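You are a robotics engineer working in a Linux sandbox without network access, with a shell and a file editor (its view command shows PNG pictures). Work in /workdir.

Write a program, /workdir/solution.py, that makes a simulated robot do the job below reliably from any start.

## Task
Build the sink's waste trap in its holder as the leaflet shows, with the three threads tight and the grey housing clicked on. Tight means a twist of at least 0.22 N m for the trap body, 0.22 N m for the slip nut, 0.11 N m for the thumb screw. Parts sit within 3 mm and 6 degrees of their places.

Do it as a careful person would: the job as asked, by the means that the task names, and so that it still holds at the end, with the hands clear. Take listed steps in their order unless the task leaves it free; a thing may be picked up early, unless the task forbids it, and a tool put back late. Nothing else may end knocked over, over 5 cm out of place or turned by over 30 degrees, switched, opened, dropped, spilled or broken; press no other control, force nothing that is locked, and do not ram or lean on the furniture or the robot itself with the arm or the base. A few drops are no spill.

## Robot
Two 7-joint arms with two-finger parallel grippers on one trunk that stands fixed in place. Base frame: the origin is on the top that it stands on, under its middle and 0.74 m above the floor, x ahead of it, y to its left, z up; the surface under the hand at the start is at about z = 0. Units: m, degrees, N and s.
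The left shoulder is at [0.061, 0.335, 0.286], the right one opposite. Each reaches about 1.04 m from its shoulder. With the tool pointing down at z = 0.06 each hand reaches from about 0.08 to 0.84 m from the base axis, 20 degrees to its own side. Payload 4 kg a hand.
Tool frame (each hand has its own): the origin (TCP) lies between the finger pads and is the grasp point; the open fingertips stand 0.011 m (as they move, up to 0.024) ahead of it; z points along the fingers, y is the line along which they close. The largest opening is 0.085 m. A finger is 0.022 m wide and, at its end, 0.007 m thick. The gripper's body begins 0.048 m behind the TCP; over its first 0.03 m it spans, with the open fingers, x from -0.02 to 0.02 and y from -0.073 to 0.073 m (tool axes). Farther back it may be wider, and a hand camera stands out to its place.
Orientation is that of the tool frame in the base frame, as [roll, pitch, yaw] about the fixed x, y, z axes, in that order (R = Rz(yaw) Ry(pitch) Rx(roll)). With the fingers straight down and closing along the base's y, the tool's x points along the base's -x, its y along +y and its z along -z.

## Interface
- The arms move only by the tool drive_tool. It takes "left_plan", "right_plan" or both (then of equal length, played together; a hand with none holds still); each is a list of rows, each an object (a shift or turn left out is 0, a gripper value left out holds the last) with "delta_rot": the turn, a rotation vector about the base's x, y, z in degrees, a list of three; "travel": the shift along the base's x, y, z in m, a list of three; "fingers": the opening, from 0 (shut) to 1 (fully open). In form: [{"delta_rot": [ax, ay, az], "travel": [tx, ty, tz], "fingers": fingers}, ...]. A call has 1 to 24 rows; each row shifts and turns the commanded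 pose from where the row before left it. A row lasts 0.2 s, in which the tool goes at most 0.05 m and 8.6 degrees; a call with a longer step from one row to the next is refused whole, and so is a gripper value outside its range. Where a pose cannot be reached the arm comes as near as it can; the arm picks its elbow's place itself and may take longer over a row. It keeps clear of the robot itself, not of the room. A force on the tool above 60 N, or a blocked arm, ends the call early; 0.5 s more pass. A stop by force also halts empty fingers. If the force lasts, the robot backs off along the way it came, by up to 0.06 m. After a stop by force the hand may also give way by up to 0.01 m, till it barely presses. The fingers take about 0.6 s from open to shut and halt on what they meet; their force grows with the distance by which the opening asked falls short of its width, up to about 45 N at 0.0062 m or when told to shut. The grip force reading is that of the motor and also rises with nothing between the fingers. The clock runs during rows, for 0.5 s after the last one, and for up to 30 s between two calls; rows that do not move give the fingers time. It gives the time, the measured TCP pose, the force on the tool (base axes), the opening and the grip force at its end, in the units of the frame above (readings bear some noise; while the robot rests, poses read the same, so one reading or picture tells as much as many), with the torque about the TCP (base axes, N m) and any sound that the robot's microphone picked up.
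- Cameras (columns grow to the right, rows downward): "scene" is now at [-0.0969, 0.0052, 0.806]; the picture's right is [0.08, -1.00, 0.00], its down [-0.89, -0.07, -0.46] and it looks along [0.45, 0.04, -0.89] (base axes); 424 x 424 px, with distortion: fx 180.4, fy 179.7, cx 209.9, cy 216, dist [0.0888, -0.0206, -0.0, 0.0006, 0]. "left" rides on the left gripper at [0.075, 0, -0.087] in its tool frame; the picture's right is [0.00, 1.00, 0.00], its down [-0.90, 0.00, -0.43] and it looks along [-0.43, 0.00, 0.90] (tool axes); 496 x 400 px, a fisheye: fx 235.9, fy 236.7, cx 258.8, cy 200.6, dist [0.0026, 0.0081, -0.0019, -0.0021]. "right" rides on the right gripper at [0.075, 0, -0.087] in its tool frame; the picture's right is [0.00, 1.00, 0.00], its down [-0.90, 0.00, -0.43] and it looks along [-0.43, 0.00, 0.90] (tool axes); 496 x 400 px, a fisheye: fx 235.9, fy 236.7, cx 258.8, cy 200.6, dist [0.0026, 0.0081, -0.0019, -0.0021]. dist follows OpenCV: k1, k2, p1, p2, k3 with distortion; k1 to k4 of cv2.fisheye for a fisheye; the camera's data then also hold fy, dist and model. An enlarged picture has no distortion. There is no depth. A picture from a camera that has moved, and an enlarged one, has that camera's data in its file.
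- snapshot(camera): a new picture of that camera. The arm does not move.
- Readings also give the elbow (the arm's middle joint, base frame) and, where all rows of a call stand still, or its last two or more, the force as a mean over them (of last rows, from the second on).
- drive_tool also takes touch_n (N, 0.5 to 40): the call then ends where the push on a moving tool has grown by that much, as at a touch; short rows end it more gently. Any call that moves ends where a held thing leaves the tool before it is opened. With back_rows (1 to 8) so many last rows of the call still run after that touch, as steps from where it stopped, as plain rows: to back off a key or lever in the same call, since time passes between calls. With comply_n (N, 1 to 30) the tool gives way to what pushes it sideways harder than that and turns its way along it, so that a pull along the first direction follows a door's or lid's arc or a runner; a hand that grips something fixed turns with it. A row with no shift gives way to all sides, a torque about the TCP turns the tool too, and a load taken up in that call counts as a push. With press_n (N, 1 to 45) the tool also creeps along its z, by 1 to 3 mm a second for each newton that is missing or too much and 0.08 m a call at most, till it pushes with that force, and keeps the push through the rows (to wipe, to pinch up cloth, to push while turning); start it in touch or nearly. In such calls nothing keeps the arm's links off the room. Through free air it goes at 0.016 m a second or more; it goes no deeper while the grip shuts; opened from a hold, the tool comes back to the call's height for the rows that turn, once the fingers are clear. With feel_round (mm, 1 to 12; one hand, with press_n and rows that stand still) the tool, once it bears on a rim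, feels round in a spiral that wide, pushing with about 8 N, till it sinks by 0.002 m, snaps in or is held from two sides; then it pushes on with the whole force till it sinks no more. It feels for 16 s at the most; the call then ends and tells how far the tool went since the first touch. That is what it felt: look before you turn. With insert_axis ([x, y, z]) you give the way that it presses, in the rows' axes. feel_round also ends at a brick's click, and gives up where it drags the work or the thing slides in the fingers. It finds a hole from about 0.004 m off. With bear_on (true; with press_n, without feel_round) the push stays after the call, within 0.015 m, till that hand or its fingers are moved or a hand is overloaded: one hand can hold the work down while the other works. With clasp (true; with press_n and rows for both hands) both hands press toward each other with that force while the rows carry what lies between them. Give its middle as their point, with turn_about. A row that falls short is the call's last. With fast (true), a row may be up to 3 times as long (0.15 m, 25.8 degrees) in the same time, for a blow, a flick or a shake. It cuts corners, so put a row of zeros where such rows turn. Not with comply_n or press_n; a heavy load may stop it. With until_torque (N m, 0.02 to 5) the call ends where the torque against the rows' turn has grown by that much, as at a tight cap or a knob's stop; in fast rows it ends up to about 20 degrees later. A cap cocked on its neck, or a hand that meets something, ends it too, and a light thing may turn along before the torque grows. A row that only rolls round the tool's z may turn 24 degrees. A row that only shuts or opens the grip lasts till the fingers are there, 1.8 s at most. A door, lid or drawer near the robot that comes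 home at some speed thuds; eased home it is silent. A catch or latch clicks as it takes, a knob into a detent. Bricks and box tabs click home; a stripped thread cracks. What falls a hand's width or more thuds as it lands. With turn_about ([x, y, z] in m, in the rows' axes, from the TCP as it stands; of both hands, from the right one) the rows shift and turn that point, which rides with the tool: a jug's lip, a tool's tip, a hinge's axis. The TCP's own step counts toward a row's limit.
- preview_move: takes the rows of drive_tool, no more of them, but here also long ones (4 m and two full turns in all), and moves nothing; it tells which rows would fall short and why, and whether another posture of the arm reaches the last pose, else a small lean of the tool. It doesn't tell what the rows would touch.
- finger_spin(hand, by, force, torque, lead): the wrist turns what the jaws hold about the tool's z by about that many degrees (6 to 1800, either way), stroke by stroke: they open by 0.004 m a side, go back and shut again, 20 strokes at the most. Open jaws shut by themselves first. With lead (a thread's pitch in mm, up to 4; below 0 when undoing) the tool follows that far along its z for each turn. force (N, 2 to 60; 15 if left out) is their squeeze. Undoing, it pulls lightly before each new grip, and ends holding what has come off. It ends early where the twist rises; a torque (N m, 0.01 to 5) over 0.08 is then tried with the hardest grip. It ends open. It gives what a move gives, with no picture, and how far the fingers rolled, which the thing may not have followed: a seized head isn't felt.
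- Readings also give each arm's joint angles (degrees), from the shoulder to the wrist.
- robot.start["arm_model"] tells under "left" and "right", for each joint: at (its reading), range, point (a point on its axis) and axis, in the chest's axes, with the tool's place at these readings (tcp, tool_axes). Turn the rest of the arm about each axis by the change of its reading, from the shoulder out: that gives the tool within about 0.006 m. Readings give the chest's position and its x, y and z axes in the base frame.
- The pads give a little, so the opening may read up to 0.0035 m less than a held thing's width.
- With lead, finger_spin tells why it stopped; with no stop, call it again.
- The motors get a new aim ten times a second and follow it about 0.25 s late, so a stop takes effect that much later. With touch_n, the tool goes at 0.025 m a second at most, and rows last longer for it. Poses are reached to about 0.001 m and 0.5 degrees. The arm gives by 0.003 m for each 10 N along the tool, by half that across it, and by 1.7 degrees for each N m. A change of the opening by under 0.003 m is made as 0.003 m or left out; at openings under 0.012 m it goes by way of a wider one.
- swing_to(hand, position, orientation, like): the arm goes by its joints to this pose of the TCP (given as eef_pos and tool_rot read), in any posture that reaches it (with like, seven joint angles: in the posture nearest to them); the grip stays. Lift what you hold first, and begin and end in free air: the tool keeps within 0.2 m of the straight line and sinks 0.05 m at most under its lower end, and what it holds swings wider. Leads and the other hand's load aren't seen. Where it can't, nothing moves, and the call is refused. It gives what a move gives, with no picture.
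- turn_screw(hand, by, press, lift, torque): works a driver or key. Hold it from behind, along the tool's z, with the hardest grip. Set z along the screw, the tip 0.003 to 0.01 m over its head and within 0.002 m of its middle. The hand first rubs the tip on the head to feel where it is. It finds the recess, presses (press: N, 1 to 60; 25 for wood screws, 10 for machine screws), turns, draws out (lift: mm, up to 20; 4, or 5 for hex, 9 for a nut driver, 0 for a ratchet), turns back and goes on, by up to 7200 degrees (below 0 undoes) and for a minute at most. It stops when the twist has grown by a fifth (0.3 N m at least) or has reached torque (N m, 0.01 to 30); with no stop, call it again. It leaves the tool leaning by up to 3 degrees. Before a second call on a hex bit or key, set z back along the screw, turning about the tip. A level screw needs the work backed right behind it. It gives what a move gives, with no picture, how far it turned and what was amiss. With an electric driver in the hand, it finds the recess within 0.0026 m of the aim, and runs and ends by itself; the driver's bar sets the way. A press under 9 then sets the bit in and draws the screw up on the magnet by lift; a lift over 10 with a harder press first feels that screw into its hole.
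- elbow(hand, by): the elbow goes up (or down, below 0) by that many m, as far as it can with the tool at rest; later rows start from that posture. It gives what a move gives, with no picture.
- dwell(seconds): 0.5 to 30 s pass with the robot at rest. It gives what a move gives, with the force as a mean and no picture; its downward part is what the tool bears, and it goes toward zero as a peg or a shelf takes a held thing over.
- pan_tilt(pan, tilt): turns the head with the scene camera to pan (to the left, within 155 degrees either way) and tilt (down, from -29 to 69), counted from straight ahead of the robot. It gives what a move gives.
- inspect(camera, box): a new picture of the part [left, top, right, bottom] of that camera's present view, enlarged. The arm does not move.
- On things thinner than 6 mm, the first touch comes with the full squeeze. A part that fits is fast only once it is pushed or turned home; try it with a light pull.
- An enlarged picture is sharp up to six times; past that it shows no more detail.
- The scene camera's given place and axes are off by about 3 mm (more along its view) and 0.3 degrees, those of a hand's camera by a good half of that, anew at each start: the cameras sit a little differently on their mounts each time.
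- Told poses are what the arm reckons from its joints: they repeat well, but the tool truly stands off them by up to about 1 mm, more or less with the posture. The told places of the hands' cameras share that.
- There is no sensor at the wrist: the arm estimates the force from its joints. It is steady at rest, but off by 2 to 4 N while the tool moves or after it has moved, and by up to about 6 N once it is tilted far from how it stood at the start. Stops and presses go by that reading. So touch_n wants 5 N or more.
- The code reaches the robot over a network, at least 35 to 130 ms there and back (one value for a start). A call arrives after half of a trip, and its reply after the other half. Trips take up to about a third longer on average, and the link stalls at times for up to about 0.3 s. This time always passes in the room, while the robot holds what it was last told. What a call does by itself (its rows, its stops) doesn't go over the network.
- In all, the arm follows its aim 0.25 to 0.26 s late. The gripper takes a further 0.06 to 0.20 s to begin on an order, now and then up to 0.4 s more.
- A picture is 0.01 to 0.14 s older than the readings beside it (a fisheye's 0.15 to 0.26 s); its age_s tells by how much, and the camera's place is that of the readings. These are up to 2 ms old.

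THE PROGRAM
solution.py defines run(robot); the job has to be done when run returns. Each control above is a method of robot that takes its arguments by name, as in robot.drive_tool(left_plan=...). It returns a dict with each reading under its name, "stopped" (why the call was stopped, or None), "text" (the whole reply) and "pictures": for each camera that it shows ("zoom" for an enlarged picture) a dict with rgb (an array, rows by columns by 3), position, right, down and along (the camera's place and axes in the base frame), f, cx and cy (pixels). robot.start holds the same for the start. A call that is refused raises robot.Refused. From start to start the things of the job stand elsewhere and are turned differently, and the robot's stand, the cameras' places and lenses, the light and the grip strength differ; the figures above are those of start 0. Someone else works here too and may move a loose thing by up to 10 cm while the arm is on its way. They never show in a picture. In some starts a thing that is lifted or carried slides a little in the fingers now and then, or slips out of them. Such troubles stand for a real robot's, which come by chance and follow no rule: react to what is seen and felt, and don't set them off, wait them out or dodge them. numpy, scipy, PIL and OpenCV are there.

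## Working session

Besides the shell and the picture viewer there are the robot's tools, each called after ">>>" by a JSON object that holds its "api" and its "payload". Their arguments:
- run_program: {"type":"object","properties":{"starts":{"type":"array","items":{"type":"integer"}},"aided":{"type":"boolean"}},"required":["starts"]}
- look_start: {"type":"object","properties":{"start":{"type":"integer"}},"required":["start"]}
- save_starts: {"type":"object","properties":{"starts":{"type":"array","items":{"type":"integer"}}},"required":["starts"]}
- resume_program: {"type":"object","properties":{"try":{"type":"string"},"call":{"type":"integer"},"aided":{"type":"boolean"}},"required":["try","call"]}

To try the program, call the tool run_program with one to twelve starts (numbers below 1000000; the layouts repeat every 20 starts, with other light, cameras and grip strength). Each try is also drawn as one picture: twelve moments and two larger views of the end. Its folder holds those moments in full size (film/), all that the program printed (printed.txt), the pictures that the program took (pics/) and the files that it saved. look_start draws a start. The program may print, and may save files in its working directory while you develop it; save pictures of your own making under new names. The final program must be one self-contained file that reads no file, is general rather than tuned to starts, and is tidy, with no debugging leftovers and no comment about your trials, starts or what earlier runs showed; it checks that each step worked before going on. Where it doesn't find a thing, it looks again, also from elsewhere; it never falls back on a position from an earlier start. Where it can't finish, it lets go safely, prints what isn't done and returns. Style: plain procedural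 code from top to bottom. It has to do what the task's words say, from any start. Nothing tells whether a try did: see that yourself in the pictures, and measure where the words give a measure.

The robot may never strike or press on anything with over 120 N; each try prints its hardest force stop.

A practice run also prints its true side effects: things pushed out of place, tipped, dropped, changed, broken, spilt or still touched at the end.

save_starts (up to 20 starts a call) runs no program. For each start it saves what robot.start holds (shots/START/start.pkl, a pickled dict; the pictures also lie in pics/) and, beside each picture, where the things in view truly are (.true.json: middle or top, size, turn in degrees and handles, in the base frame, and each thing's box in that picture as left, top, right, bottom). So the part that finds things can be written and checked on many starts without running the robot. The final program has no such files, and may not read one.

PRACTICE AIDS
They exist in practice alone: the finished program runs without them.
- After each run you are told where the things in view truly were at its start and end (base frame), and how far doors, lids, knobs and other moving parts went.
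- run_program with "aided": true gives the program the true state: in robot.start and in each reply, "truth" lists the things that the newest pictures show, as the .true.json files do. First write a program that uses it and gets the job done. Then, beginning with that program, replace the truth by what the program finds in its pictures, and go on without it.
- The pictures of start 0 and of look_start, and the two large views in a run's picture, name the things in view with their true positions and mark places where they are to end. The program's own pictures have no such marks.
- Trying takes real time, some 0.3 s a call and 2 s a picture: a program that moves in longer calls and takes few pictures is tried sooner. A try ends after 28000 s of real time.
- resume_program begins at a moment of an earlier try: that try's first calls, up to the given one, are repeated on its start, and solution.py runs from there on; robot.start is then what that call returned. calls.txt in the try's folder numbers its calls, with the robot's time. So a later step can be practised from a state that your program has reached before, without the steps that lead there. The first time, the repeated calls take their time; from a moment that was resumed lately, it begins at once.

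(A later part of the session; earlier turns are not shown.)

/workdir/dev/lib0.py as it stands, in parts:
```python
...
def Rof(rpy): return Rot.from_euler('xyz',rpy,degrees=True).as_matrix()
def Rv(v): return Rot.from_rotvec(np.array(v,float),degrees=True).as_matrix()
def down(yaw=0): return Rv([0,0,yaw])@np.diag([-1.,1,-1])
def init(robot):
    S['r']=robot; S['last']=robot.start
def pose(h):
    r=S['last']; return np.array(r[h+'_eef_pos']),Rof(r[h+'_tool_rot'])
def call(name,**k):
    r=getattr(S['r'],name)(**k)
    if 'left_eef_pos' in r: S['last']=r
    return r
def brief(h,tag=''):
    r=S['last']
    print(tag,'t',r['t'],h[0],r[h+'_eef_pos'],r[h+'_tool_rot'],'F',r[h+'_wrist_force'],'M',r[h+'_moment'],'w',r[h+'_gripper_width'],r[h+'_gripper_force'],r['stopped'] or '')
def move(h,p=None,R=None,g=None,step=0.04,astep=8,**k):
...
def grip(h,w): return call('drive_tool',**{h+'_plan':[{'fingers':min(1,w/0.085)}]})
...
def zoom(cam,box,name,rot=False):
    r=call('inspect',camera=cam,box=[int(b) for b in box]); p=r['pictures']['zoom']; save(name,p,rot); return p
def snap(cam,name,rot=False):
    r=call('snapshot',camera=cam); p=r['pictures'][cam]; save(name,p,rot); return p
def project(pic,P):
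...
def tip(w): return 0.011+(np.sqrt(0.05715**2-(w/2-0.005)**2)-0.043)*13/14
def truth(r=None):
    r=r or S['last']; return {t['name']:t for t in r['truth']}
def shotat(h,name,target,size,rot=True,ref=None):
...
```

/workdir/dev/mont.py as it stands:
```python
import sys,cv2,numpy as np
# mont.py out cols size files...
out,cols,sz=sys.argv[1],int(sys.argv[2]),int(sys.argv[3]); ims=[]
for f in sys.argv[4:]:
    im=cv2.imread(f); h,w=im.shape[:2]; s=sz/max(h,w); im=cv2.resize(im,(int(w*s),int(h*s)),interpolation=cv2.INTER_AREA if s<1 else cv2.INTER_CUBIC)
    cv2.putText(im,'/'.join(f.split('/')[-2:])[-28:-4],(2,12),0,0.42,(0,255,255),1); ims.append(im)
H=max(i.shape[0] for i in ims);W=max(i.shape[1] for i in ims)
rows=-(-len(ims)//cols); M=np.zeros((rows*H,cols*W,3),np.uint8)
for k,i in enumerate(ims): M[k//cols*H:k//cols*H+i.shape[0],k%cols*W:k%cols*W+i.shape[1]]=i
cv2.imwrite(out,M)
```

```bash
cd /workdir/runs/005_start0; head -20 printed.txt | cut -c1-200; grep -i -n "stop" calls.txt | head; python3 ../../dev/mont.py ../../pics/m1.png 4 400 trap_cup_[sb].png dip_tube_[sb].png inlet_pipe_[sb].png slip_nut_[sb].png waste_housing_[sb].png waste_strainer_[sb].png grip_?.png cup_seal_s.png pipe_washer_s.png;  python3 ../../dev/mont.py ../../pics/m2.png 5 300 cup_seal_h*.png cup_seal_b.png pipe_washer_h*.png pipe_washer_b.png waste_gasket_h*.png waste_gasket_b.png  *_h.png
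```

```text
 t 4.2 l [0.4416, 0.3693, 0.329] [-174.0, 22.2, 122.1] F [-1.3, 1.7, -0.6] M [-0.29, 0.0, 0.01] w 0.0851 0.0 
trap cup t 10.6 r [0.1377, -0.0618, 0.0496] [180.0, -0.1, -119.8] F [-2.6, 0.0, 0.3] M [-0.03, -0.22, 0.18] w 0.0699 0.1 
  grip t 12.3 r [0.1377, -0.0618, 0.0499] [180.0, -0.1, -119.8] F [-2.5, 0.1, 0.6] M [-0.07, -0.21, 0.18] w 0.0559 43.8 
  show t 18.3 r [0.3296, -0.1202, 0.2684] [-179.8, 0.2, -90.2] F [-2.0, -0.6, -1.2] M [-0.05, -0.22, 0.1] w 0.0559 43.9 
dip tube t 38.2 r [0.2399, -0.0873, 0.0681] [179.8, -0.1, -179.6] F [-0.6, -2.2, 0.2] M [0.25, -0.15, 0.26] w 0.0451 0.0 
  grip t 39.9 r [0.2399, -0.0872, 0.0683] [179.8, -0.1, -179.6] F [-0.8, -2.5, 0.2] M [0.29, -0.18, 0.24] w 0.0318 44.4 
  show t 46.0 r [0.3303, -0.1201, 0.2888] [179.9, 0.1, -90.1] F [-0.2, -2.6, -0.1] M [0.28, 0.04, 0.03] w 0.0318 44.3 
inlet pipe t 62.2 r [0.3419, 0.1391, 0.1037] [179.8, -0.3, -179.7] F [-1.3, -0.8, 0.4] M [0.07, -0.31, 0.21] w 0.0448 0.0 
  grip t 63.9 r [0.3419, 0.1392, 0.1036] [179.8, -0.3, -179.7] F [-1.2, -0.9, 0.6] M [0.11, -0.3, 0.21] w 0.0314 44.4 
  show t 69.9 r [0.3304, -0.1201, 0.3051] [-179.6, -0.1, -89.9] F [-1.7, -1.5, -0.2] M [0.25, -0.27, 0.21] w 0.0314 44.0 
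slip nut t 86.8 r [0.1725, 0.1101, 0.0305] [180.0, -0.1, -120.1] F [-1.7, -0.4, -0.2] M [-0.01, -0.29, 0.19] w 0.0636 0.0 
  grip t 88.5 r [0.1724, 0.1098, 0.0303] [-179.8, 0.1, -119.8] F [-0.6, -0.6, -0.4] M [0.01, -0.13, 0.28] w 0.0492 44.1 
  show t 94.8 r [0.3297, -0.1193, 0.2692] [179.7, 0.2, -90.5] F [-1.9, -1.1, -0.4] M [0.13, -0.38, 0.04] w 0.0492 44.3 
waste housing t 110.9 r [0.3647, 0.2205, 0.1687] [174.6, 5.6, -166.8] F [-20.6, -13.3, 4.3] M [2.05, -3.36, 0.32] w 0.071 0.1 
  grip t 112.0 r [0.3709, 0.2246, 0.1719] [173.8, 7.0, -168.2] F [-27.3, -15.9, -2.2] M [2.57, -4.23, 0.31] w 0.0492 0.1 
  show t 116.4 r [0.3303, -0.1282, 0.2675] [-176.2, -6.7, -89.8] F [-0.1, -0.3, -1.9] M [0.05, -0.04, 0.14] w 0.0492 0.0 
waste strainer t 135.6 r [0.4392, -0.1322, 0.0238] [179.9, -0.1, -179.9] F [-2.0, 0.0, 0.2] M [-0.12, -0.48, 0.21] w 0.071 0.2 
  grip t 137.3 r [0.4393, -0.1322, 0.0238] [179.9, -0.1, -179.9] F [-2.0, 0.1, 0.4] M [-0.13, -0.47, 0.22] w 0.0585 44.2 
  show t 143.4 r [0.3302, -0.1205, 0.2675] [-179.9, 0.2, -90.4] F [-0.2, -2.2, 0.8] M [0.42, -0.11, 0.04] w 0.0585 43.7 
cup seal t 160.3 r [0.2652, 0.0891, 0.0265] [179.9, -0.1, 180.0] F [-0.9, -1.1, 1.2] M [0.07, -0.14, 0.19] w 0.0696 0.1 
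```

View /workdir/pics/m1.png

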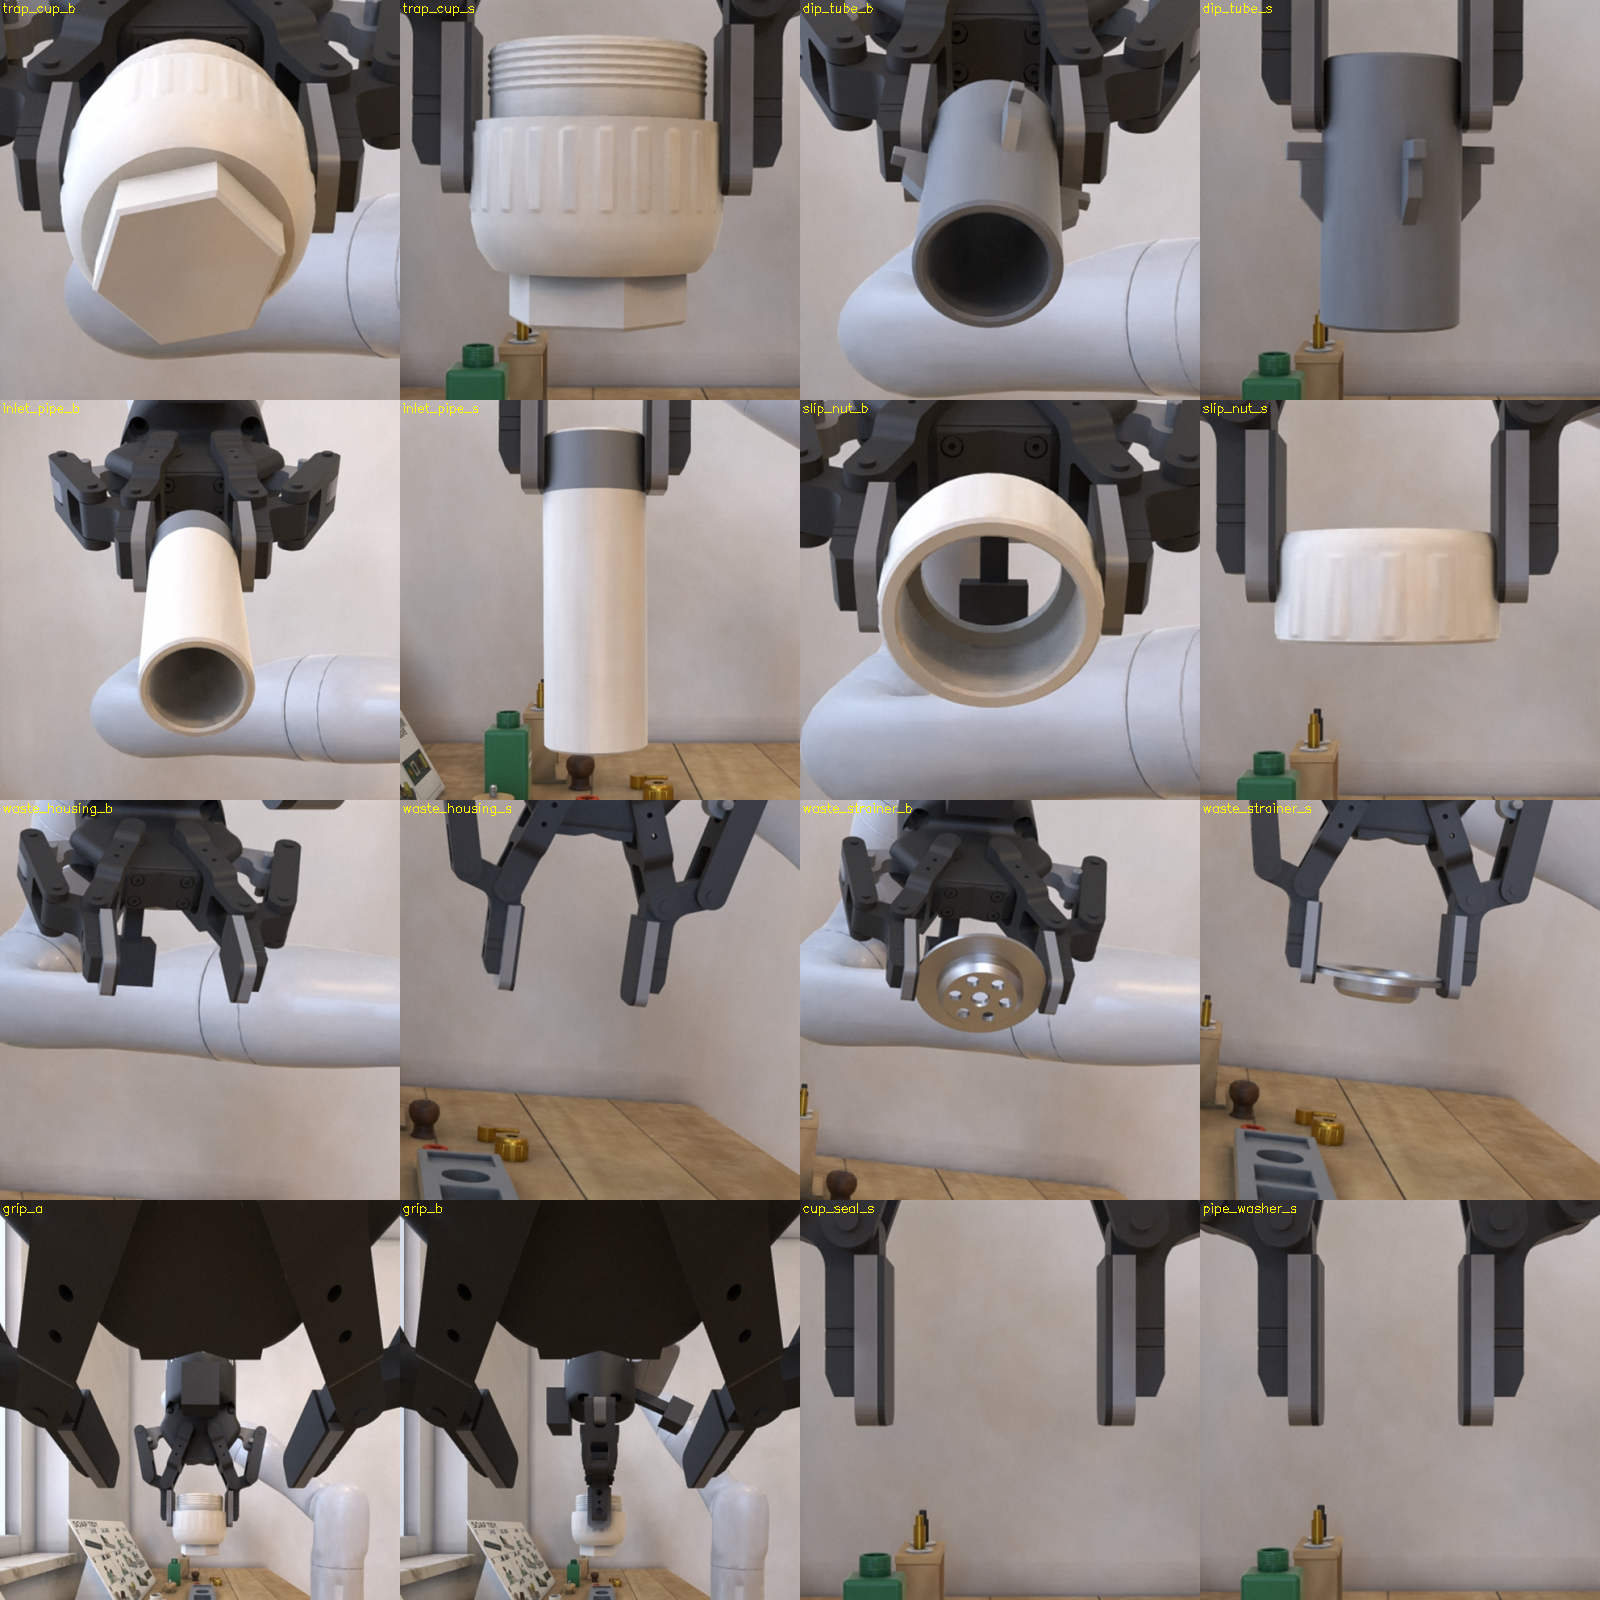

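View /workdir/pics/m2.png

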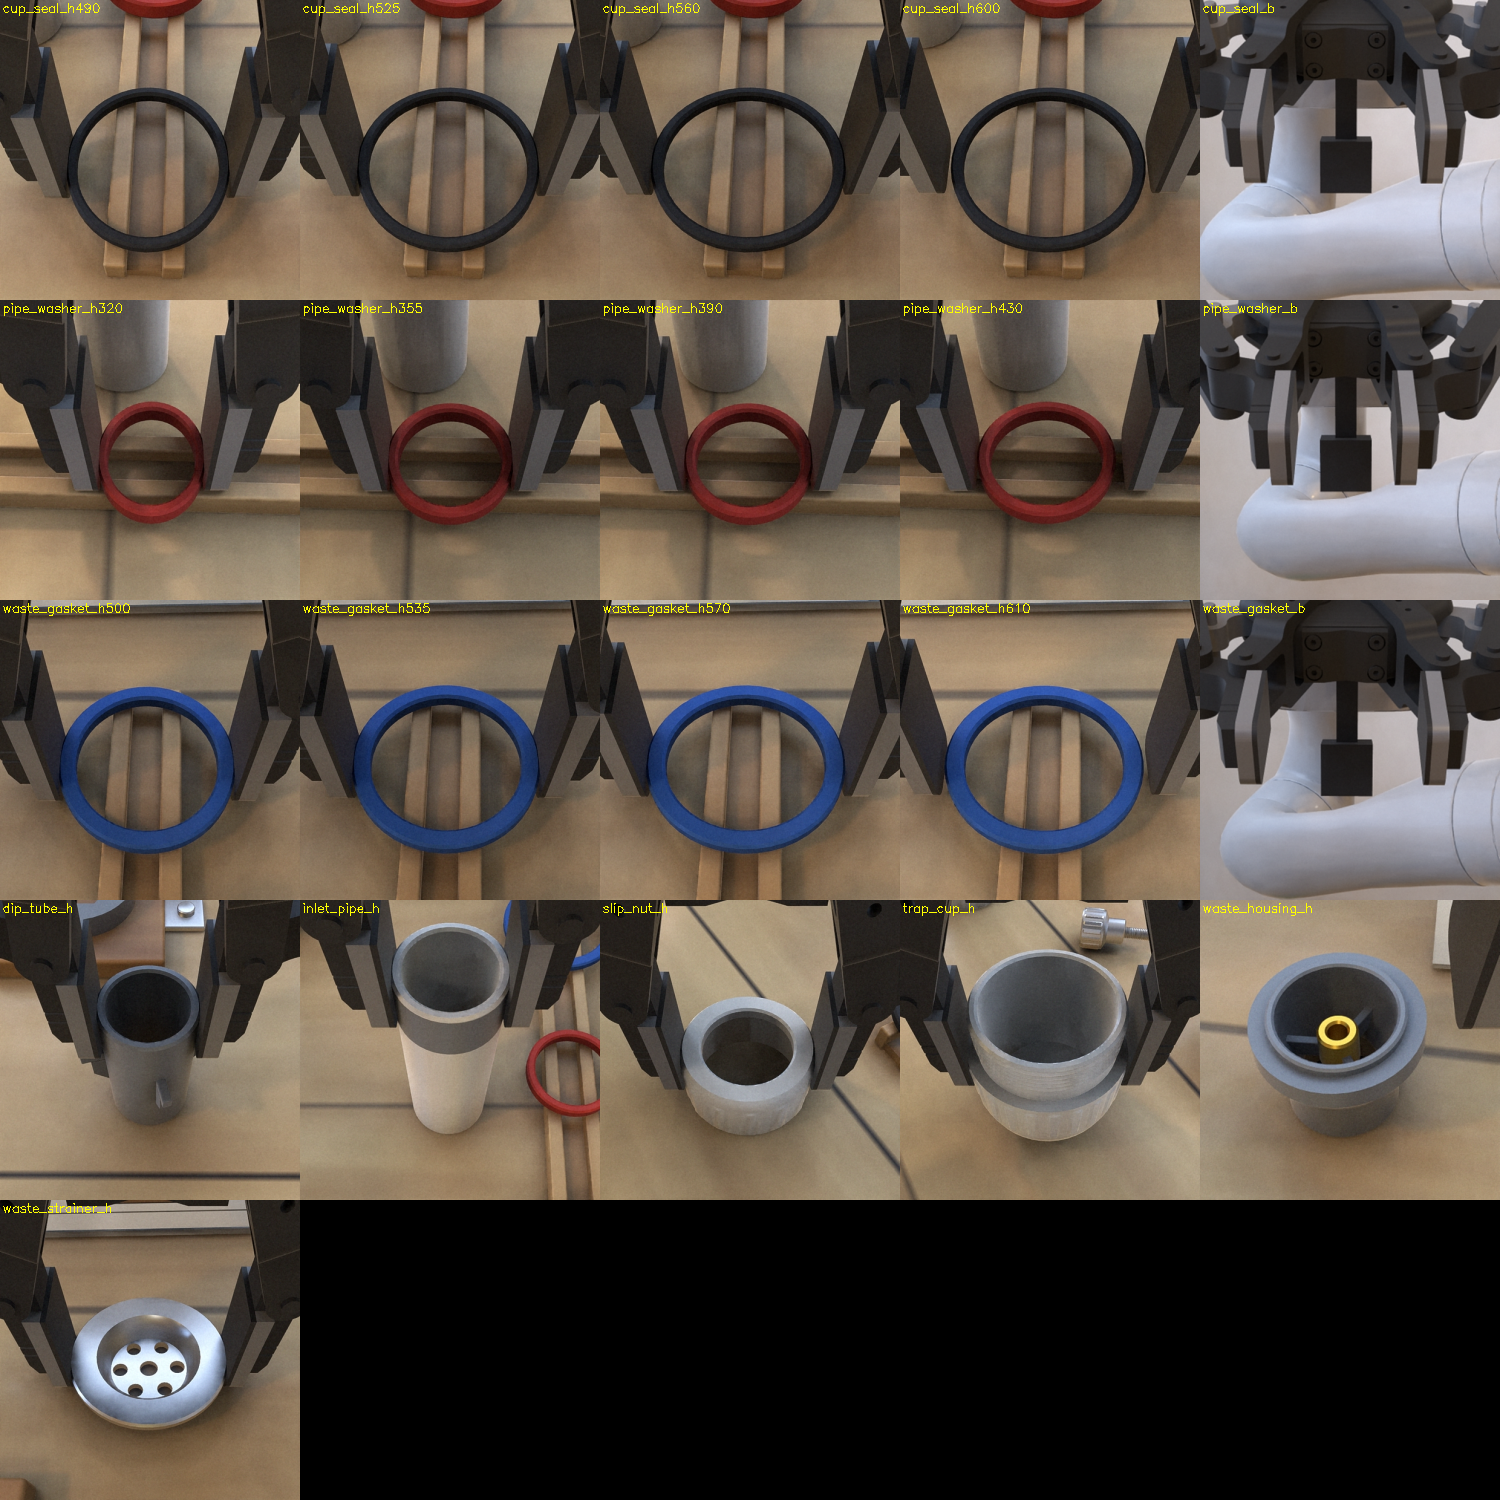

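```bash
cd /workdir; cat > dev/grid.py <<'E'
import sys; sys.path.insert(0,'/workdir/dev')
from lib0 import *
def rect(pic,o,ex,ey,xr,yr,s=10,step=5):
    xs=np.arange(xr[0]*s,xr[1]*s)/s; ys=np.arange(yr[1]*s,yr[0]*s,-1)/s
    X,Y=np.meshgrid(xs,ys); P=np.array(o)+(X[...,None]*np.array(ex)+Y[...,None]*np.array(ey))/1000
    uv=project(pic,P.reshape(-1,3)).reshape(*X.shape,2).astype(np.float32)
    im=cv2.remap(np.ascontiguousarray(pic['rgb'][:,:,::-1]),uv[...,0],uv[...,1],cv2.INTER_CUBIC); ov=im.copy()
    for x in range(-200,200,step):
        if xr[0]<=x<xr[1]:
            c=int((x-xr[0])*s); cv2.line(ov,(c,0),(c,im.shape[0]),(255,0,0) if x%10==0 else (0,160,0),1)
            if x%10==0: cv2.putText(im,str(x),(c+2,12),0,0.4,(0,0,255),1); cv2.putText(ov,str(x),(c+2,12),0,0.4,(0,0,255),1)
    for y in range(-300,300,step):
        if yr[0]<y<=yr[1]:
            c=int((yr[1]-y)*s); cv2.line(ov,(0,c),(im.shape[1],c),(255,0,0) if y%10==0 else (0,160,0),1)
            if y%10==0: cv2.putText(im,str(y),(2,c-2),0,0.4,(0,0,255),1); cv2.putText(ov,str(y),(2,c-2),0,0.4,(0,0,255),1)
    return cv2.addWeighted(im,0.7,ov,0.3,0)
def L(f): return pickle.load(open(f,'rb'))
E
cat > dev/g1.py <<'E'
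from grid import *
ims=[]
for n,z in [('trap_cup',.0499),('dip_tube',.0683),('slip_nut',.0303)]:
    p=L(f'/workdir/runs/005_start0/{n}_s.pkl'); t=np.array(p['state']['right_eef_pos']); print(p['position'],t,p['f'])
    ims.append(rect(p,t-[0,0,z],[-1,0,0],[0,0,1],(-32,32),(-5,68),8))
a=np.hstack(ims); ims=[]
for n,z in [('trap_cup',.0499),('slip_nut',.0303),('dip_tube',.0683)]:
    p=L(f'/workdir/runs/005_start0/{n}_b.pkl'); t=np.array(p['state']['right_eef_pos']); R=Rof(p['state']['right_tool_rot'])
    ims.append(rect(p,t+R@[0,0,z],R[:,1],R[:,0],(-32,32),(-32,32),8))
cv2.imwrite('/workdir/pics/m1.png',np.vstack([a,np.hstack(ims)]))
E
cd dev; python3 g1.py
```

```text
[0.3297 0.1303 0.2514] [ 0.3296 -0.1202  0.2684] 1345.2
[0.3298 0.1296 0.251 ] [ 0.3303 -0.1201  0.2888] 1347.2
[0.3297 0.1295 0.2498] [ 0.3297 -0.1193  0.2692] 1347.2
```

View /workdir/pics/m1.png

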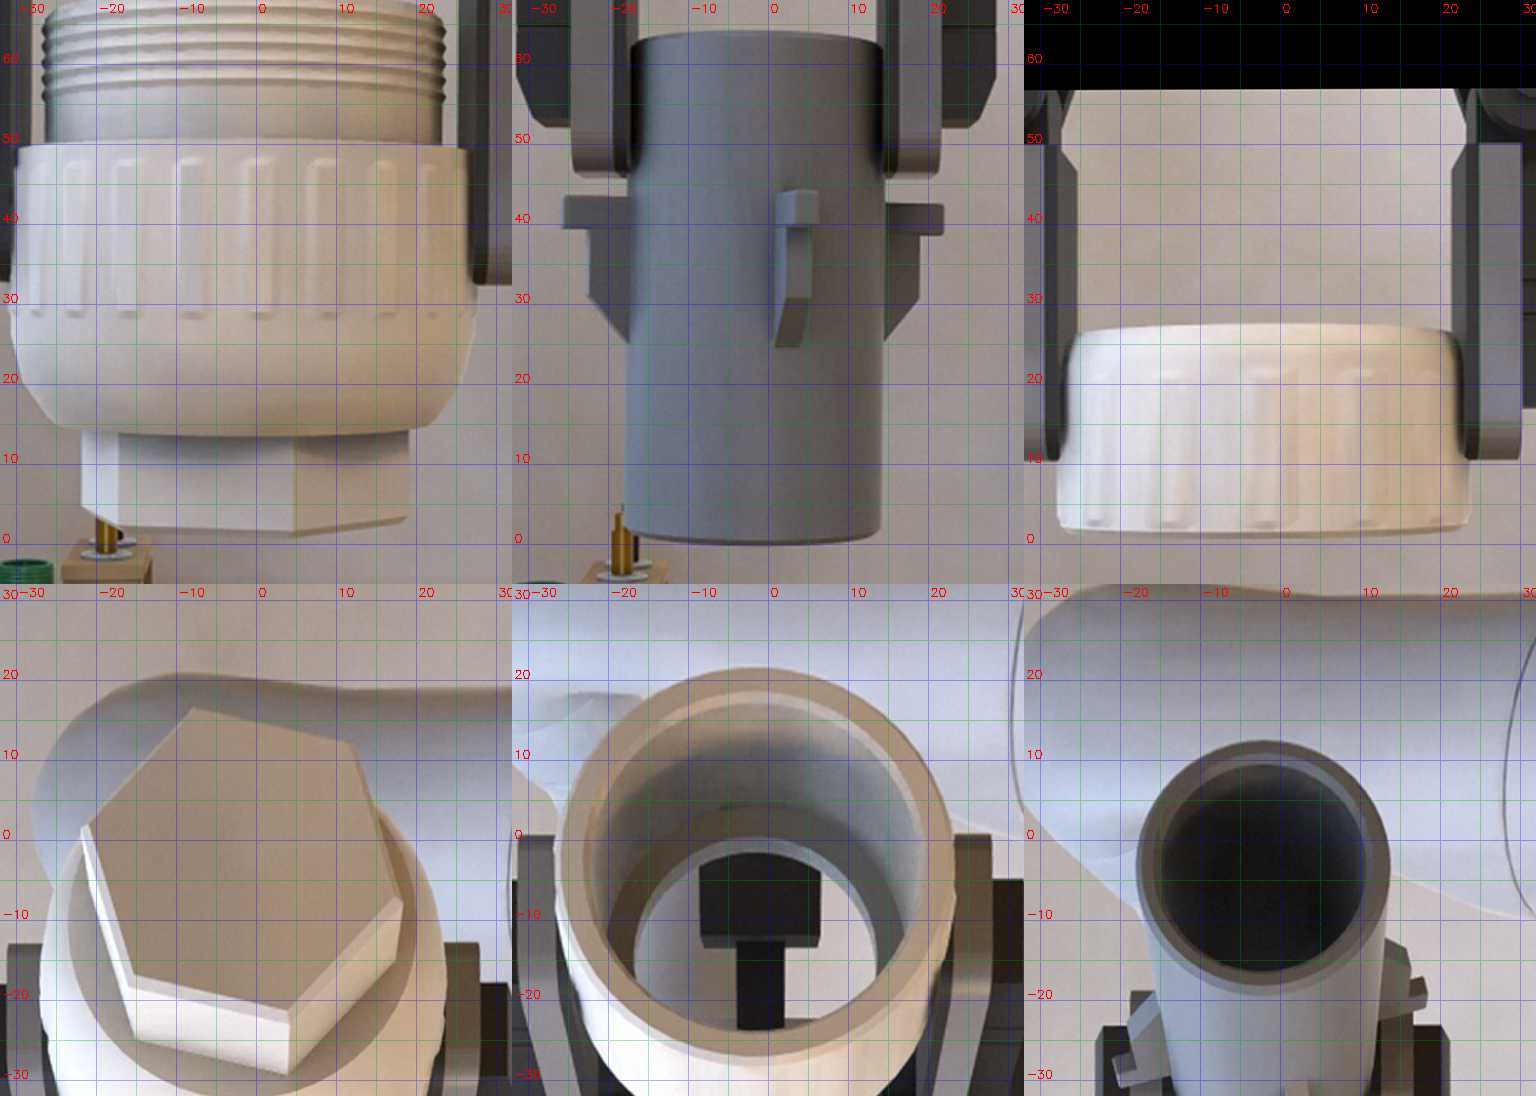

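```bash
cd /workdir; cat > dev/e4.py <<'E'
def run(robot):
    init(robot); T=truth()
    RL=Rv([0,0,-90])@Rv([0,-40,0])@down()
    move('left',[0.45,0.5,0.33],down(-45))
    h='right'
    move(h,[0.4,-0.15,0.25],down(0))
    for n,d,yaw,wall in [('cup seal',.056,0,.0035),('waste gasket',.057,0,.005),('pipe washer',.039,0,.0035)]:
        nm=n.split()[1]
        if n!='pipe washer':
          for sq in [0.003,0.007,0.014]:
            c=np.array(truth(call('snapshot',camera='scene'))[n]['centre']); z=0.004+tip(d)
            move(h,[c[0],c[1],0.2] if sq<0.005 else None,down(yaw),g=min(1,(d+0.012)/.085)); move(h,[c[0],c[1],z+0.02],down(yaw)); move(h,[c[0],c[1],z],down(yaw),step=0.01)
            grip(h,d-sq); brief(h,n+' %g'%sq)
            move(h,[c[0],c[1],z+0.02],down(yaw),step=0.004); shotat(h,f'{nm}_d{int(sq*1000):02d}',c+[0,0,0.02],0.09); print('   ',truth().get(n))
            move(h,[c[0],c[1],z],down(yaw),step=0.004); grip(h,d+0.012)
        c=np.array(truth(call('snapshot',camera='scene')).get(n,T[n])['centre'])
        if n=='pipe washer': yaw=0; q=c+[0,-(d/2-wall/2-0.002),0]; zt=0.0105
        else: q=c+[0,-(d/2-wall/2-0.001),0]; zt=0.0095
        z=zt+tip(0.005)
        move(h,pose(h)[0]*[1,1,0]+[0,0,0.15],down(yaw));move(h,[q[0],q[1],0.15],down(yaw),g=0.016/.085); move(h,[q[0],q[1],z+0.015],down(yaw)); move(h,[q[0],q[1],z],down(yaw),step=0.005); shotat(h,f'{nm}_w0',c,0.09)
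        grip(h,0); brief(h,n+' wall'); shotat(h,f'{nm}_w1',c,0.09)
        move(h,[q[0],q[1],z+0.02],down(yaw),step=0.004); shotat(h,f'{nm}_w2',c+[0,0,0.02],0.09); print('   ',truth().get(n)); brief(h)
        move(h,[q[0],q[1],z],down(yaw),step=0.004); grip(h,0.016); move(h,[q[0],q[1],0.15],down(yaw))
E
cat dev/lib0.py dev/e4.py > solution.py
```

```text
(no output)
```

>>> {"api": "run_program", "payload": {"starts": [3], "aided": true}}

```text
start 3: the program ran to its end; ended at 100 s after 95 calls; force stops 0; side effects: none; picture: runs/006_start3/film.png
truly, at the start (base frame, m): trap cup middle [0.237, -0.078, 0.031], turned 62.0 degrees; cup seal middle [0.225, 0.107, 0.011], turned -90.0 degrees; dip tube middle [0.222, -0.235, 0.03], turned -8.0 degrees; inlet pipe middle [0.119, 0.221, 0.048], turned -156.0 degrees; pipe washer middle [0.31, 0.107, 0.012], turned -90.0 degrees; waste gasket middle [0.395, 0.108, 0.011], turned -90.0 degrees; waste strainer middle [0.195, 0.321, 0.006], turned -61.0 degrees; trap body middle [0.349, -0.217, 0.025], turned -106.0 degrees; slip nut middle [0.597, 0.273, 0.012], turned -34.0 degrees; waste housing middle [0.404, 0.262, 0.023], turned -142.0 degrees; thumb screw middle [0.386, 0.023, 0.01], turned -122.0 degrees; trap leaflet middle [0.595, 0.004, 0.133], turned -90.0 degrees; screw block middle [0.288, 0.265, 0.011], turned -90.0 degrees; seal rest middle [0.31, 0.107, 0.005], turned -90.0 degrees; soap grate middle [0.378, -0.355, 0.007], turned -86.0 degrees; short flask middle [0.438, -0.435, 0.04], turned -90.0 degrees
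truly, at the end (base frame, m): trap cup middle [0.237, -0.078, 0.031], turned 62.0 degrees; cup seal middle [0.225, 0.111, 0.011], turned -92.0 degrees; dip tube middle [0.222, -0.235, 0.03], turned -8.0 degrees; inlet pipe middle [0.119, 0.221, 0.048], turned -156.0 degrees; pipe washer middle [0.31, 0.109, 0.012], turned -90.0 degrees; waste gasket middle [0.397, 0.104, 0.011], turned -94.0 degrees; waste strainer middle [0.195, 0.321, 0.006], turned -61.0 degrees; trap body middle [0.349, -0.217, 0.025], turned -106.0 degrees; slip nut middle [0.597, 0.273, 0.012], turned -34.0 degrees; waste housing middle [0.404, 0.262, 0.023], turned -142.0 degrees; thumb screw middle [0.386, 0.023, 0.01], turned -122.0 degrees; seal rest middle [0.31, 0.109, 0.005], turned -90.0 degrees; screw block middle [0.288, 0.265, 0.011], turned -90.0 degrees; trap leaflet middle [0.595, 0.004, 0.133], turned -90.0 degrees
cup seal 0.007 t 18.1 r [0.2245, 0.1081, 0.0242] [-180.0, 0.3, 180.0] F [0.4, 0.2, 4.5] M [-0.24, 0.16, 0.03] w 0.0496 1.6 
    {'name': 'cup seal', 'centre': [0.224, 0.108, 0.011], 'size': [0.056, 0.056, 0.004], 'yaw': -90.0, 'tilt': 0, 'foot_top_z': [0.009, 0.013]}
cup seal 0.014 t 26.8 r [0.2241, 0.1089, 0.024] [179.9, 0.1, 180.0] F [0.7, 2.8, 4.0] M [-0.49, 0.15, 0.04] w 0.0428 0.8 
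    {'name': 'cup seal', 'centre': [0.224, 0.109, 0.011], 'size': [0.056, 0.056, 0.004], 'yaw': -90.0, 'tilt': 0, 'foot_top_z': [0.009, 0.013]}
cup seal wall t 39.1 r [0.2242, 0.0836, 0.0332] [179.9, -0.2, -179.9] F [0.9, 3.2, 2.1] M [-0.53, 0.38, 0.22] w 0.0051 29.5 
    {'name': 'cup seal', 'centre': [0.224, 0.11, 0.032], 'size': [0.056, 0.056, 0.004], 'yaw': -91.0, 'tilt': 1, 'foot_top_z': [0.029, 0.035]}
 t 41.0 r [0.2242, 0.0842, 0.0542] [179.8, 0.2, -179.9] F [-0.2, 3.1, -0.7] M [-0.43, 0.07, 0.03] w 0.0051 29.3 
waste gasket 0.003 t 50.5 r [0.3951, 0.1077, 0.0235] [179.6, 0.1, -179.9] F [0.6, 3.9, 1.4] M [-0.54, 0.13, 0.15] w 0.0547 0.4 
    {'name': 'waste gasket', 'centre': [0.395, 0.108, 0.011], 'size': [0.057, 0.057, 0.004], 'yaw': -90.0, 'tilt': 0, 'foot_top_z': [0.009, 0.014]}
waste gasket 0.007 t 58.7 r [0.3944, 0.1073, 0.0237] [-179.9, 0.2, -179.8] F [0.7, 2.1, 1.9] M [-0.3, 0.16, 0.12] w 0.05 1.3 
    {'name': 'waste gasket', 'centre': [0.396, 0.106, 0.011], 'size': [0.057, 0.057, 0.004], 'yaw': -90.0, 'tilt': 0, 'foot_top_z': [0.009, 0.014]}
waste gasket 0.014 t 67.3 r [0.3964, 0.1063, 0.0228] [-179.9, -0.1, 179.9] F [0.8, 2.6, 3.0] M [-0.41, 0.18, 0.13] w 0.0441 1.7 
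    {'name': 'waste gasket', 'centre': [0.396, 0.104, 0.011], 'size': [0.057, 0.057, 0.004], 'yaw': -90.0, 'tilt': 0, 'foot_top_z': [0.009, 0.014]}
waste gasket wall t 81.1 r [0.3962, 0.0801, 0.0351] [179.9, 0.2, 180.0] F [0.2, 0.0, 0.9] M [-0.07, 0.09, 0.17] w 0.0 26.0 
    {'name': 'waste gasket', 'centre': [0.397, 0.104, 0.011], 'size': [0.057, 0.057, 0.004], 'yaw': -94.0, 'tilt': 0, 'foot_top_z': [0.009, 0.014]}
 t 82.7 r [0.3961, 0.08, 0.0541] [179.9, 0.2, 180.0] F [1.2, 2.4, -0.6] M [-0.47, 0.33, 0.1] w 0.0 25.8 
pipe washer wall t 94.0 r [0.3104, 0.0929, 0.0343] [179.9, -0.1, 180.0] F [1.1, 2.7, 1.5] M [-0.55, 0.25, 0.21] w 0.0065 31.3 
    {'name': 'pipe washer', 'centre': [0.31, 0.109, 0.034], 'size': [0.039, 0.039, 0.006], 'yaw': -90.0, 'tilt': 3, 'foot_top_z': [0.03, 0.038]}
 t 96.0 r [0.31, 0.0928, 0.055] [179.9, -0.1, 179.9] F [0.8, 2.0, -1.5] M [-0.29, 0.19, 0.11] w 0.0065 31.3
```

```bash
cd /workdir/runs/006*; cut -c1-190 printed.txt; python3 ../../dev/mont.py ../../pics/m1.png 6 270 seal_*.png gasket_*.png washer_*.png
```

```text
cup seal 0.003 t 10.1 r [0.2254, 0.1079, 0.0241] [-179.7, -0.1, 180.0] F [0.7, 0.4, 3.9] M [-0.1, 0.17, 0.12] w 0.0536 0.4 
    {'name': 'cup seal', 'centre': [0.224, 0.107, 0.011], 'size': [0.056, 0.056, 0.004], 'yaw': -90.0, 'tilt': 0, 'foot_top_z': [0.009, 0.013]}
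cup seal 0.007 t 18.1 r [0.2245, 0.1081, 0.0242] [-180.0, 0.3, 180.0] F [0.4, 0.2, 4.5] M [-0.24, 0.16, 0.03] w 0.0496 1.6 
    {'name': 'cup seal', 'centre': [0.224, 0.108, 0.011], 'size': [0.056, 0.056, 0.004], 'yaw': -90.0, 'tilt': 0, 'foot_top_z': [0.009, 0.013]}
cup seal 0.014 t 26.8 r [0.2241, 0.1089, 0.024] [179.9, 0.1, 180.0] F [0.7, 2.8, 4.0] M [-0.49, 0.15, 0.04] w 0.0428 0.8 
    {'name': 'cup seal', 'centre': [0.224, 0.109, 0.011], 'size': [0.056, 0.056, 0.004], 'yaw': -90.0, 'tilt': 0, 'foot_top_z': [0.009, 0.013]}
cup seal wall t 39.1 r [0.2242, 0.0836, 0.0332] [179.9, -0.2, -179.9] F [0.9, 3.2, 2.1] M [-0.53, 0.38, 0.22] w 0.0051 29.5 
    {'name': 'cup seal', 'centre': [0.224, 0.11, 0.032], 'size': [0.056, 0.056, 0.004], 'yaw': -91.0, 'tilt': 1, 'foot_top_z': [0.029, 0.035]}
 t 41.0 r [0.2242, 0.0842, 0.0542] [179.8, 0.2, -179.9] F [-0.2, 3.1, -0.7] M [-0.43, 0.07, 0.03] w 0.0051 29.3 
waste gasket 0.003 t 50.5 r [0.3951, 0.1077, 0.0235] [179.6, 0.1, -179.9] F [0.6, 3.9, 1.4] M [-0.54, 0.13, 0.15] w 0.0547 0.4 
    {'name': 'waste gasket', 'centre': [0.395, 0.108, 0.011], 'size': [0.057, 0.057, 0.004], 'yaw': -90.0, 'tilt': 0, 'foot_top_z': [0.009, 0.014]}
waste gasket 0.007 t 58.7 r [0.3944, 0.1073, 0.0237] [-179.9, 0.2, -179.8] F [0.7, 2.1, 1.9] M [-0.3, 0.16, 0.12] w 0.05 1.3 
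    {'name': 'waste gasket', 'centre': [0.396, 0.106, 0.011], 'size': [0.057, 0.057, 0.004], 'yaw': -90.0, 'tilt': 0, 'foot_top_z': [0.009, 0.014]}
waste gasket 0.014 t 67.3 r [0.3964, 0.1063, 0.0228] [-179.9, -0.1, 179.9] F [0.8, 2.6, 3.0] M [-0.41, 0.18, 0.13] w 0.0441 1.7 
    {'name': 'waste gasket', 'centre': [0.396, 0.104, 0.011], 'size': [0.057, 0.057, 0.004], 'yaw': -90.0, 'tilt': 0, 'foot_top_z': [0.009, 0.014]}
waste gasket wall t 81.1 r [0.3962, 0.0801, 0.0351] [179.9, 0.2, 180.0] F [0.2, 0.0, 0.9] M [-0.07, 0.09, 0.17] w 0.0 26.0 
    {'name': 'waste gasket', 'centre': [0.397, 0.104, 0.011], 'size': [0.057, 0.057, 0.004], 'yaw': -94.0, 'tilt': 0, 'foot_top_z': [0.009, 0.014]}
 t 82.7 r [0.3961, 0.08, 0.0541] [179.9, 0.2, 180.0] F [1.2, 2.4, -0.6] M [-0.47, 0.33, 0.1] w 0.0 25.8 
pipe washer wall t 94.0 r [0.3104, 0.0929, 0.0343] [179.9, -0.1, 180.0] F [1.1, 2.7, 1.5] M [-0.55, 0.25, 0.21] w 0.0065 31.3 
    {'name': 'pipe washer', 'centre': [0.31, 0.109, 0.034], 'size': [0.039, 0.039, 0.006], 'yaw': -90.0, 'tilt': 3, 'foot_top_z': [0.03, 0.038]}
 t 96.0 r [0.31, 0.0928, 0.055] [179.9, -0.1, 179.9] F [0.8, 2.0, -1.5] M [-0.29, 0.19, 0.11] w 0.0065 31.3 
```

View /workdir/pics/m1.png

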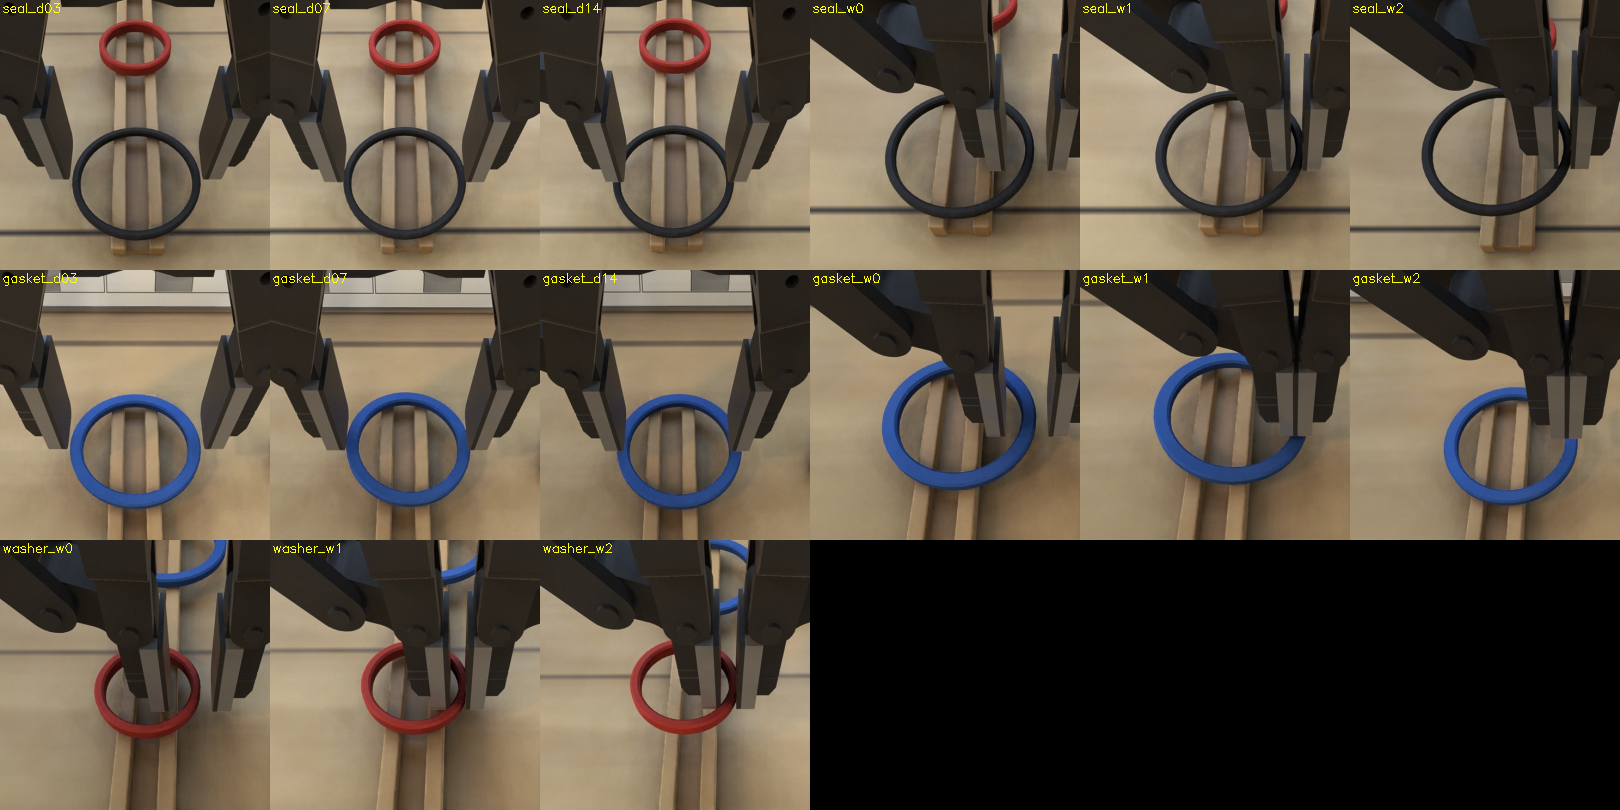

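```bash
cd /workdir
cat > dev/k0.py <<'E'
from lib0 import *
for s in (0,1):
  st=pickle.load(open(f'/workdir/shots/{s}/start.pkl','rb'))
  for h in ('left','right'):
    m=st['arm_model'][h]; P=np.array(m['point']);A=np.array(m['axis']);tcp=np.array(m['tcp']);T=np.array(m['tool_axes']).T
    for j in range(6,-1,-1):
        R=Rv(-A[j]/np.linalg.norm(A[j])*m['at'][j]); P[j+1:]=(P[j+1:]-P[j])@R.T+P[j]; A[j+1:]=A[j+1:]@R.T; tcp=R@(tcp-P[j])+P[j]; T=R@T
    if s==0: print(h);print(np.hstack([P+st['chest position'],A]));print(tcp+st['chest position'],T.ravel())
E
cd dev; python3 k0.py; cd ..
cat > dev/e5.py <<'E'
def run(robot):
    init(robot); T=truth()
    r=call('swing_to',hand='left',position=[0.2,0.75,0.35],orientation=[180,0,180+70],like=[-70,20,0,90,0,70,90]); print(r['text'])
    r=call('swing_to',hand='right',position=[0.35,-0.1,0.25],orientation=[180,0,180],like=[40,20,0,90,0,70,130]); print(r['t'],r['right_joint angles'],r['right_eef_pos'],r['right_tool_rot'])
    h='right'
    def d(v,n=1,**k):
        r=call('drive_tool',right_plan=[{'travel':[x/n for x in v]}]*n,**k); print(v,r['t'],r['right_eef_pos'],r['right_tool_rot'],r['right_wrist_force'],r['right_joint angles'])
    d([0,0,0]);d([0,0,0]);d([0,0,-0.1],3);d([0,0,0]);d([0,0,0],3)
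    for i in range(4): d([0.0003,0,0])
    for i in range(3): d([0,0,-0.0005])
    for i in range(3): d([0,-0.0005,0])
    d([0.05,0,0],2);d([0,0,0]);d([-0.05,0,0],2);d([0,0,0]); d([0,0,0.05],10);d([0,0,-0.05],10);d([0,0,-0.02],2,touch_n=6)
    r=call('preview_move',right_plan=[{'travel':[-0.25,-0.2,0]}]); print(r.keys(),r['text'])
    r=call('preview_move',right_plan=[{'travel':[0.05,0,0]}]); print(r.keys(),r['text'])
    r=call('swing_to',hand='right',position=[0.35,-0.25,0.25],orientation=[180,0,180],like=[20,0,0,110,0,70,110]); print(r['t'],r['right_joint angles'],r['right_eef_pos'],r['right_tool_rot'])
    RL=Rv([0,0,-90])@Rv([0,-80,0])@down()
    cam=np.array([0.38,0.3,0.33]); pl=cam-RL@[0.075,0,-0.087]
    r=call('swing_to',hand='left',position=list(pl),orientation=list(Rot.from_matrix(RL).as_euler('xyz',degrees=True))); print(r['t'],r['left_joint angles'],r['left_eef_pos'],r['left_tool_rot'])
    shotat('left','ga',[0.35,-0.25,0.38],0.4)
    move(h,None,down(90)); shotat('left','gb',[0.35,-0.25,0.38],0.4)
    grip(h,0.005); shotat('left','gc',[0.35,-0.25,0.38],0.4)
    snap('left','gd',True)
    zoom('scene',[130,200,300,370],'ge')
E
cat dev/lib0.py dev/e5.py > solution.py
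```

```text
left
[[ 0.06    0.3302  0.1574  0.      0.     -1.    ]
 [ 0.06    0.3355  0.2857  0.0001  1.      0.    ]
 [ 0.06    0.3419  0.4961  0.     -0.      1.    ]
 [ 0.06    0.3355  0.7065  0.0001  1.     -0.    ]
 [ 0.06    0.3292  0.9149  0.     -0.      1.    ]
 [ 0.0599  0.329   1.0208  0.0001  1.      0.    ]
 [ 0.06    0.3288  1.1883 -0.     -0.      1.    ]]
[0.0599 0.3288 1.3304] [-1.     -0.0002 -0.      0.0002 -1.     -0.     -0.     -0.      1.    ]
right
[[ 0.06   -0.3298  0.1574  0.      0.      1.    ]
 [ 0.06   -0.3352  0.2857 -0.0001  1.      0.    ]
 [ 0.06   -0.3415  0.4961 -0.      0.0001 -1.    ]
 [ 0.06   -0.3353  0.7065 -0.0001  1.      0.0001]
 [ 0.0601 -0.3288  0.9149 -0.0001  0.0001 -1.    ]
 [ 0.0601 -0.3287  1.0208 -0.0001  1.      0.    ]
 [ 0.06   -0.3285  1.1883 -0.      0.0001 -1.    ]]
[ 0.06   -0.3285  1.3303] [-1.      0.0002  0.     -0.0002 -1.     -0.0001  0.     -0.0001  1.    ]
```

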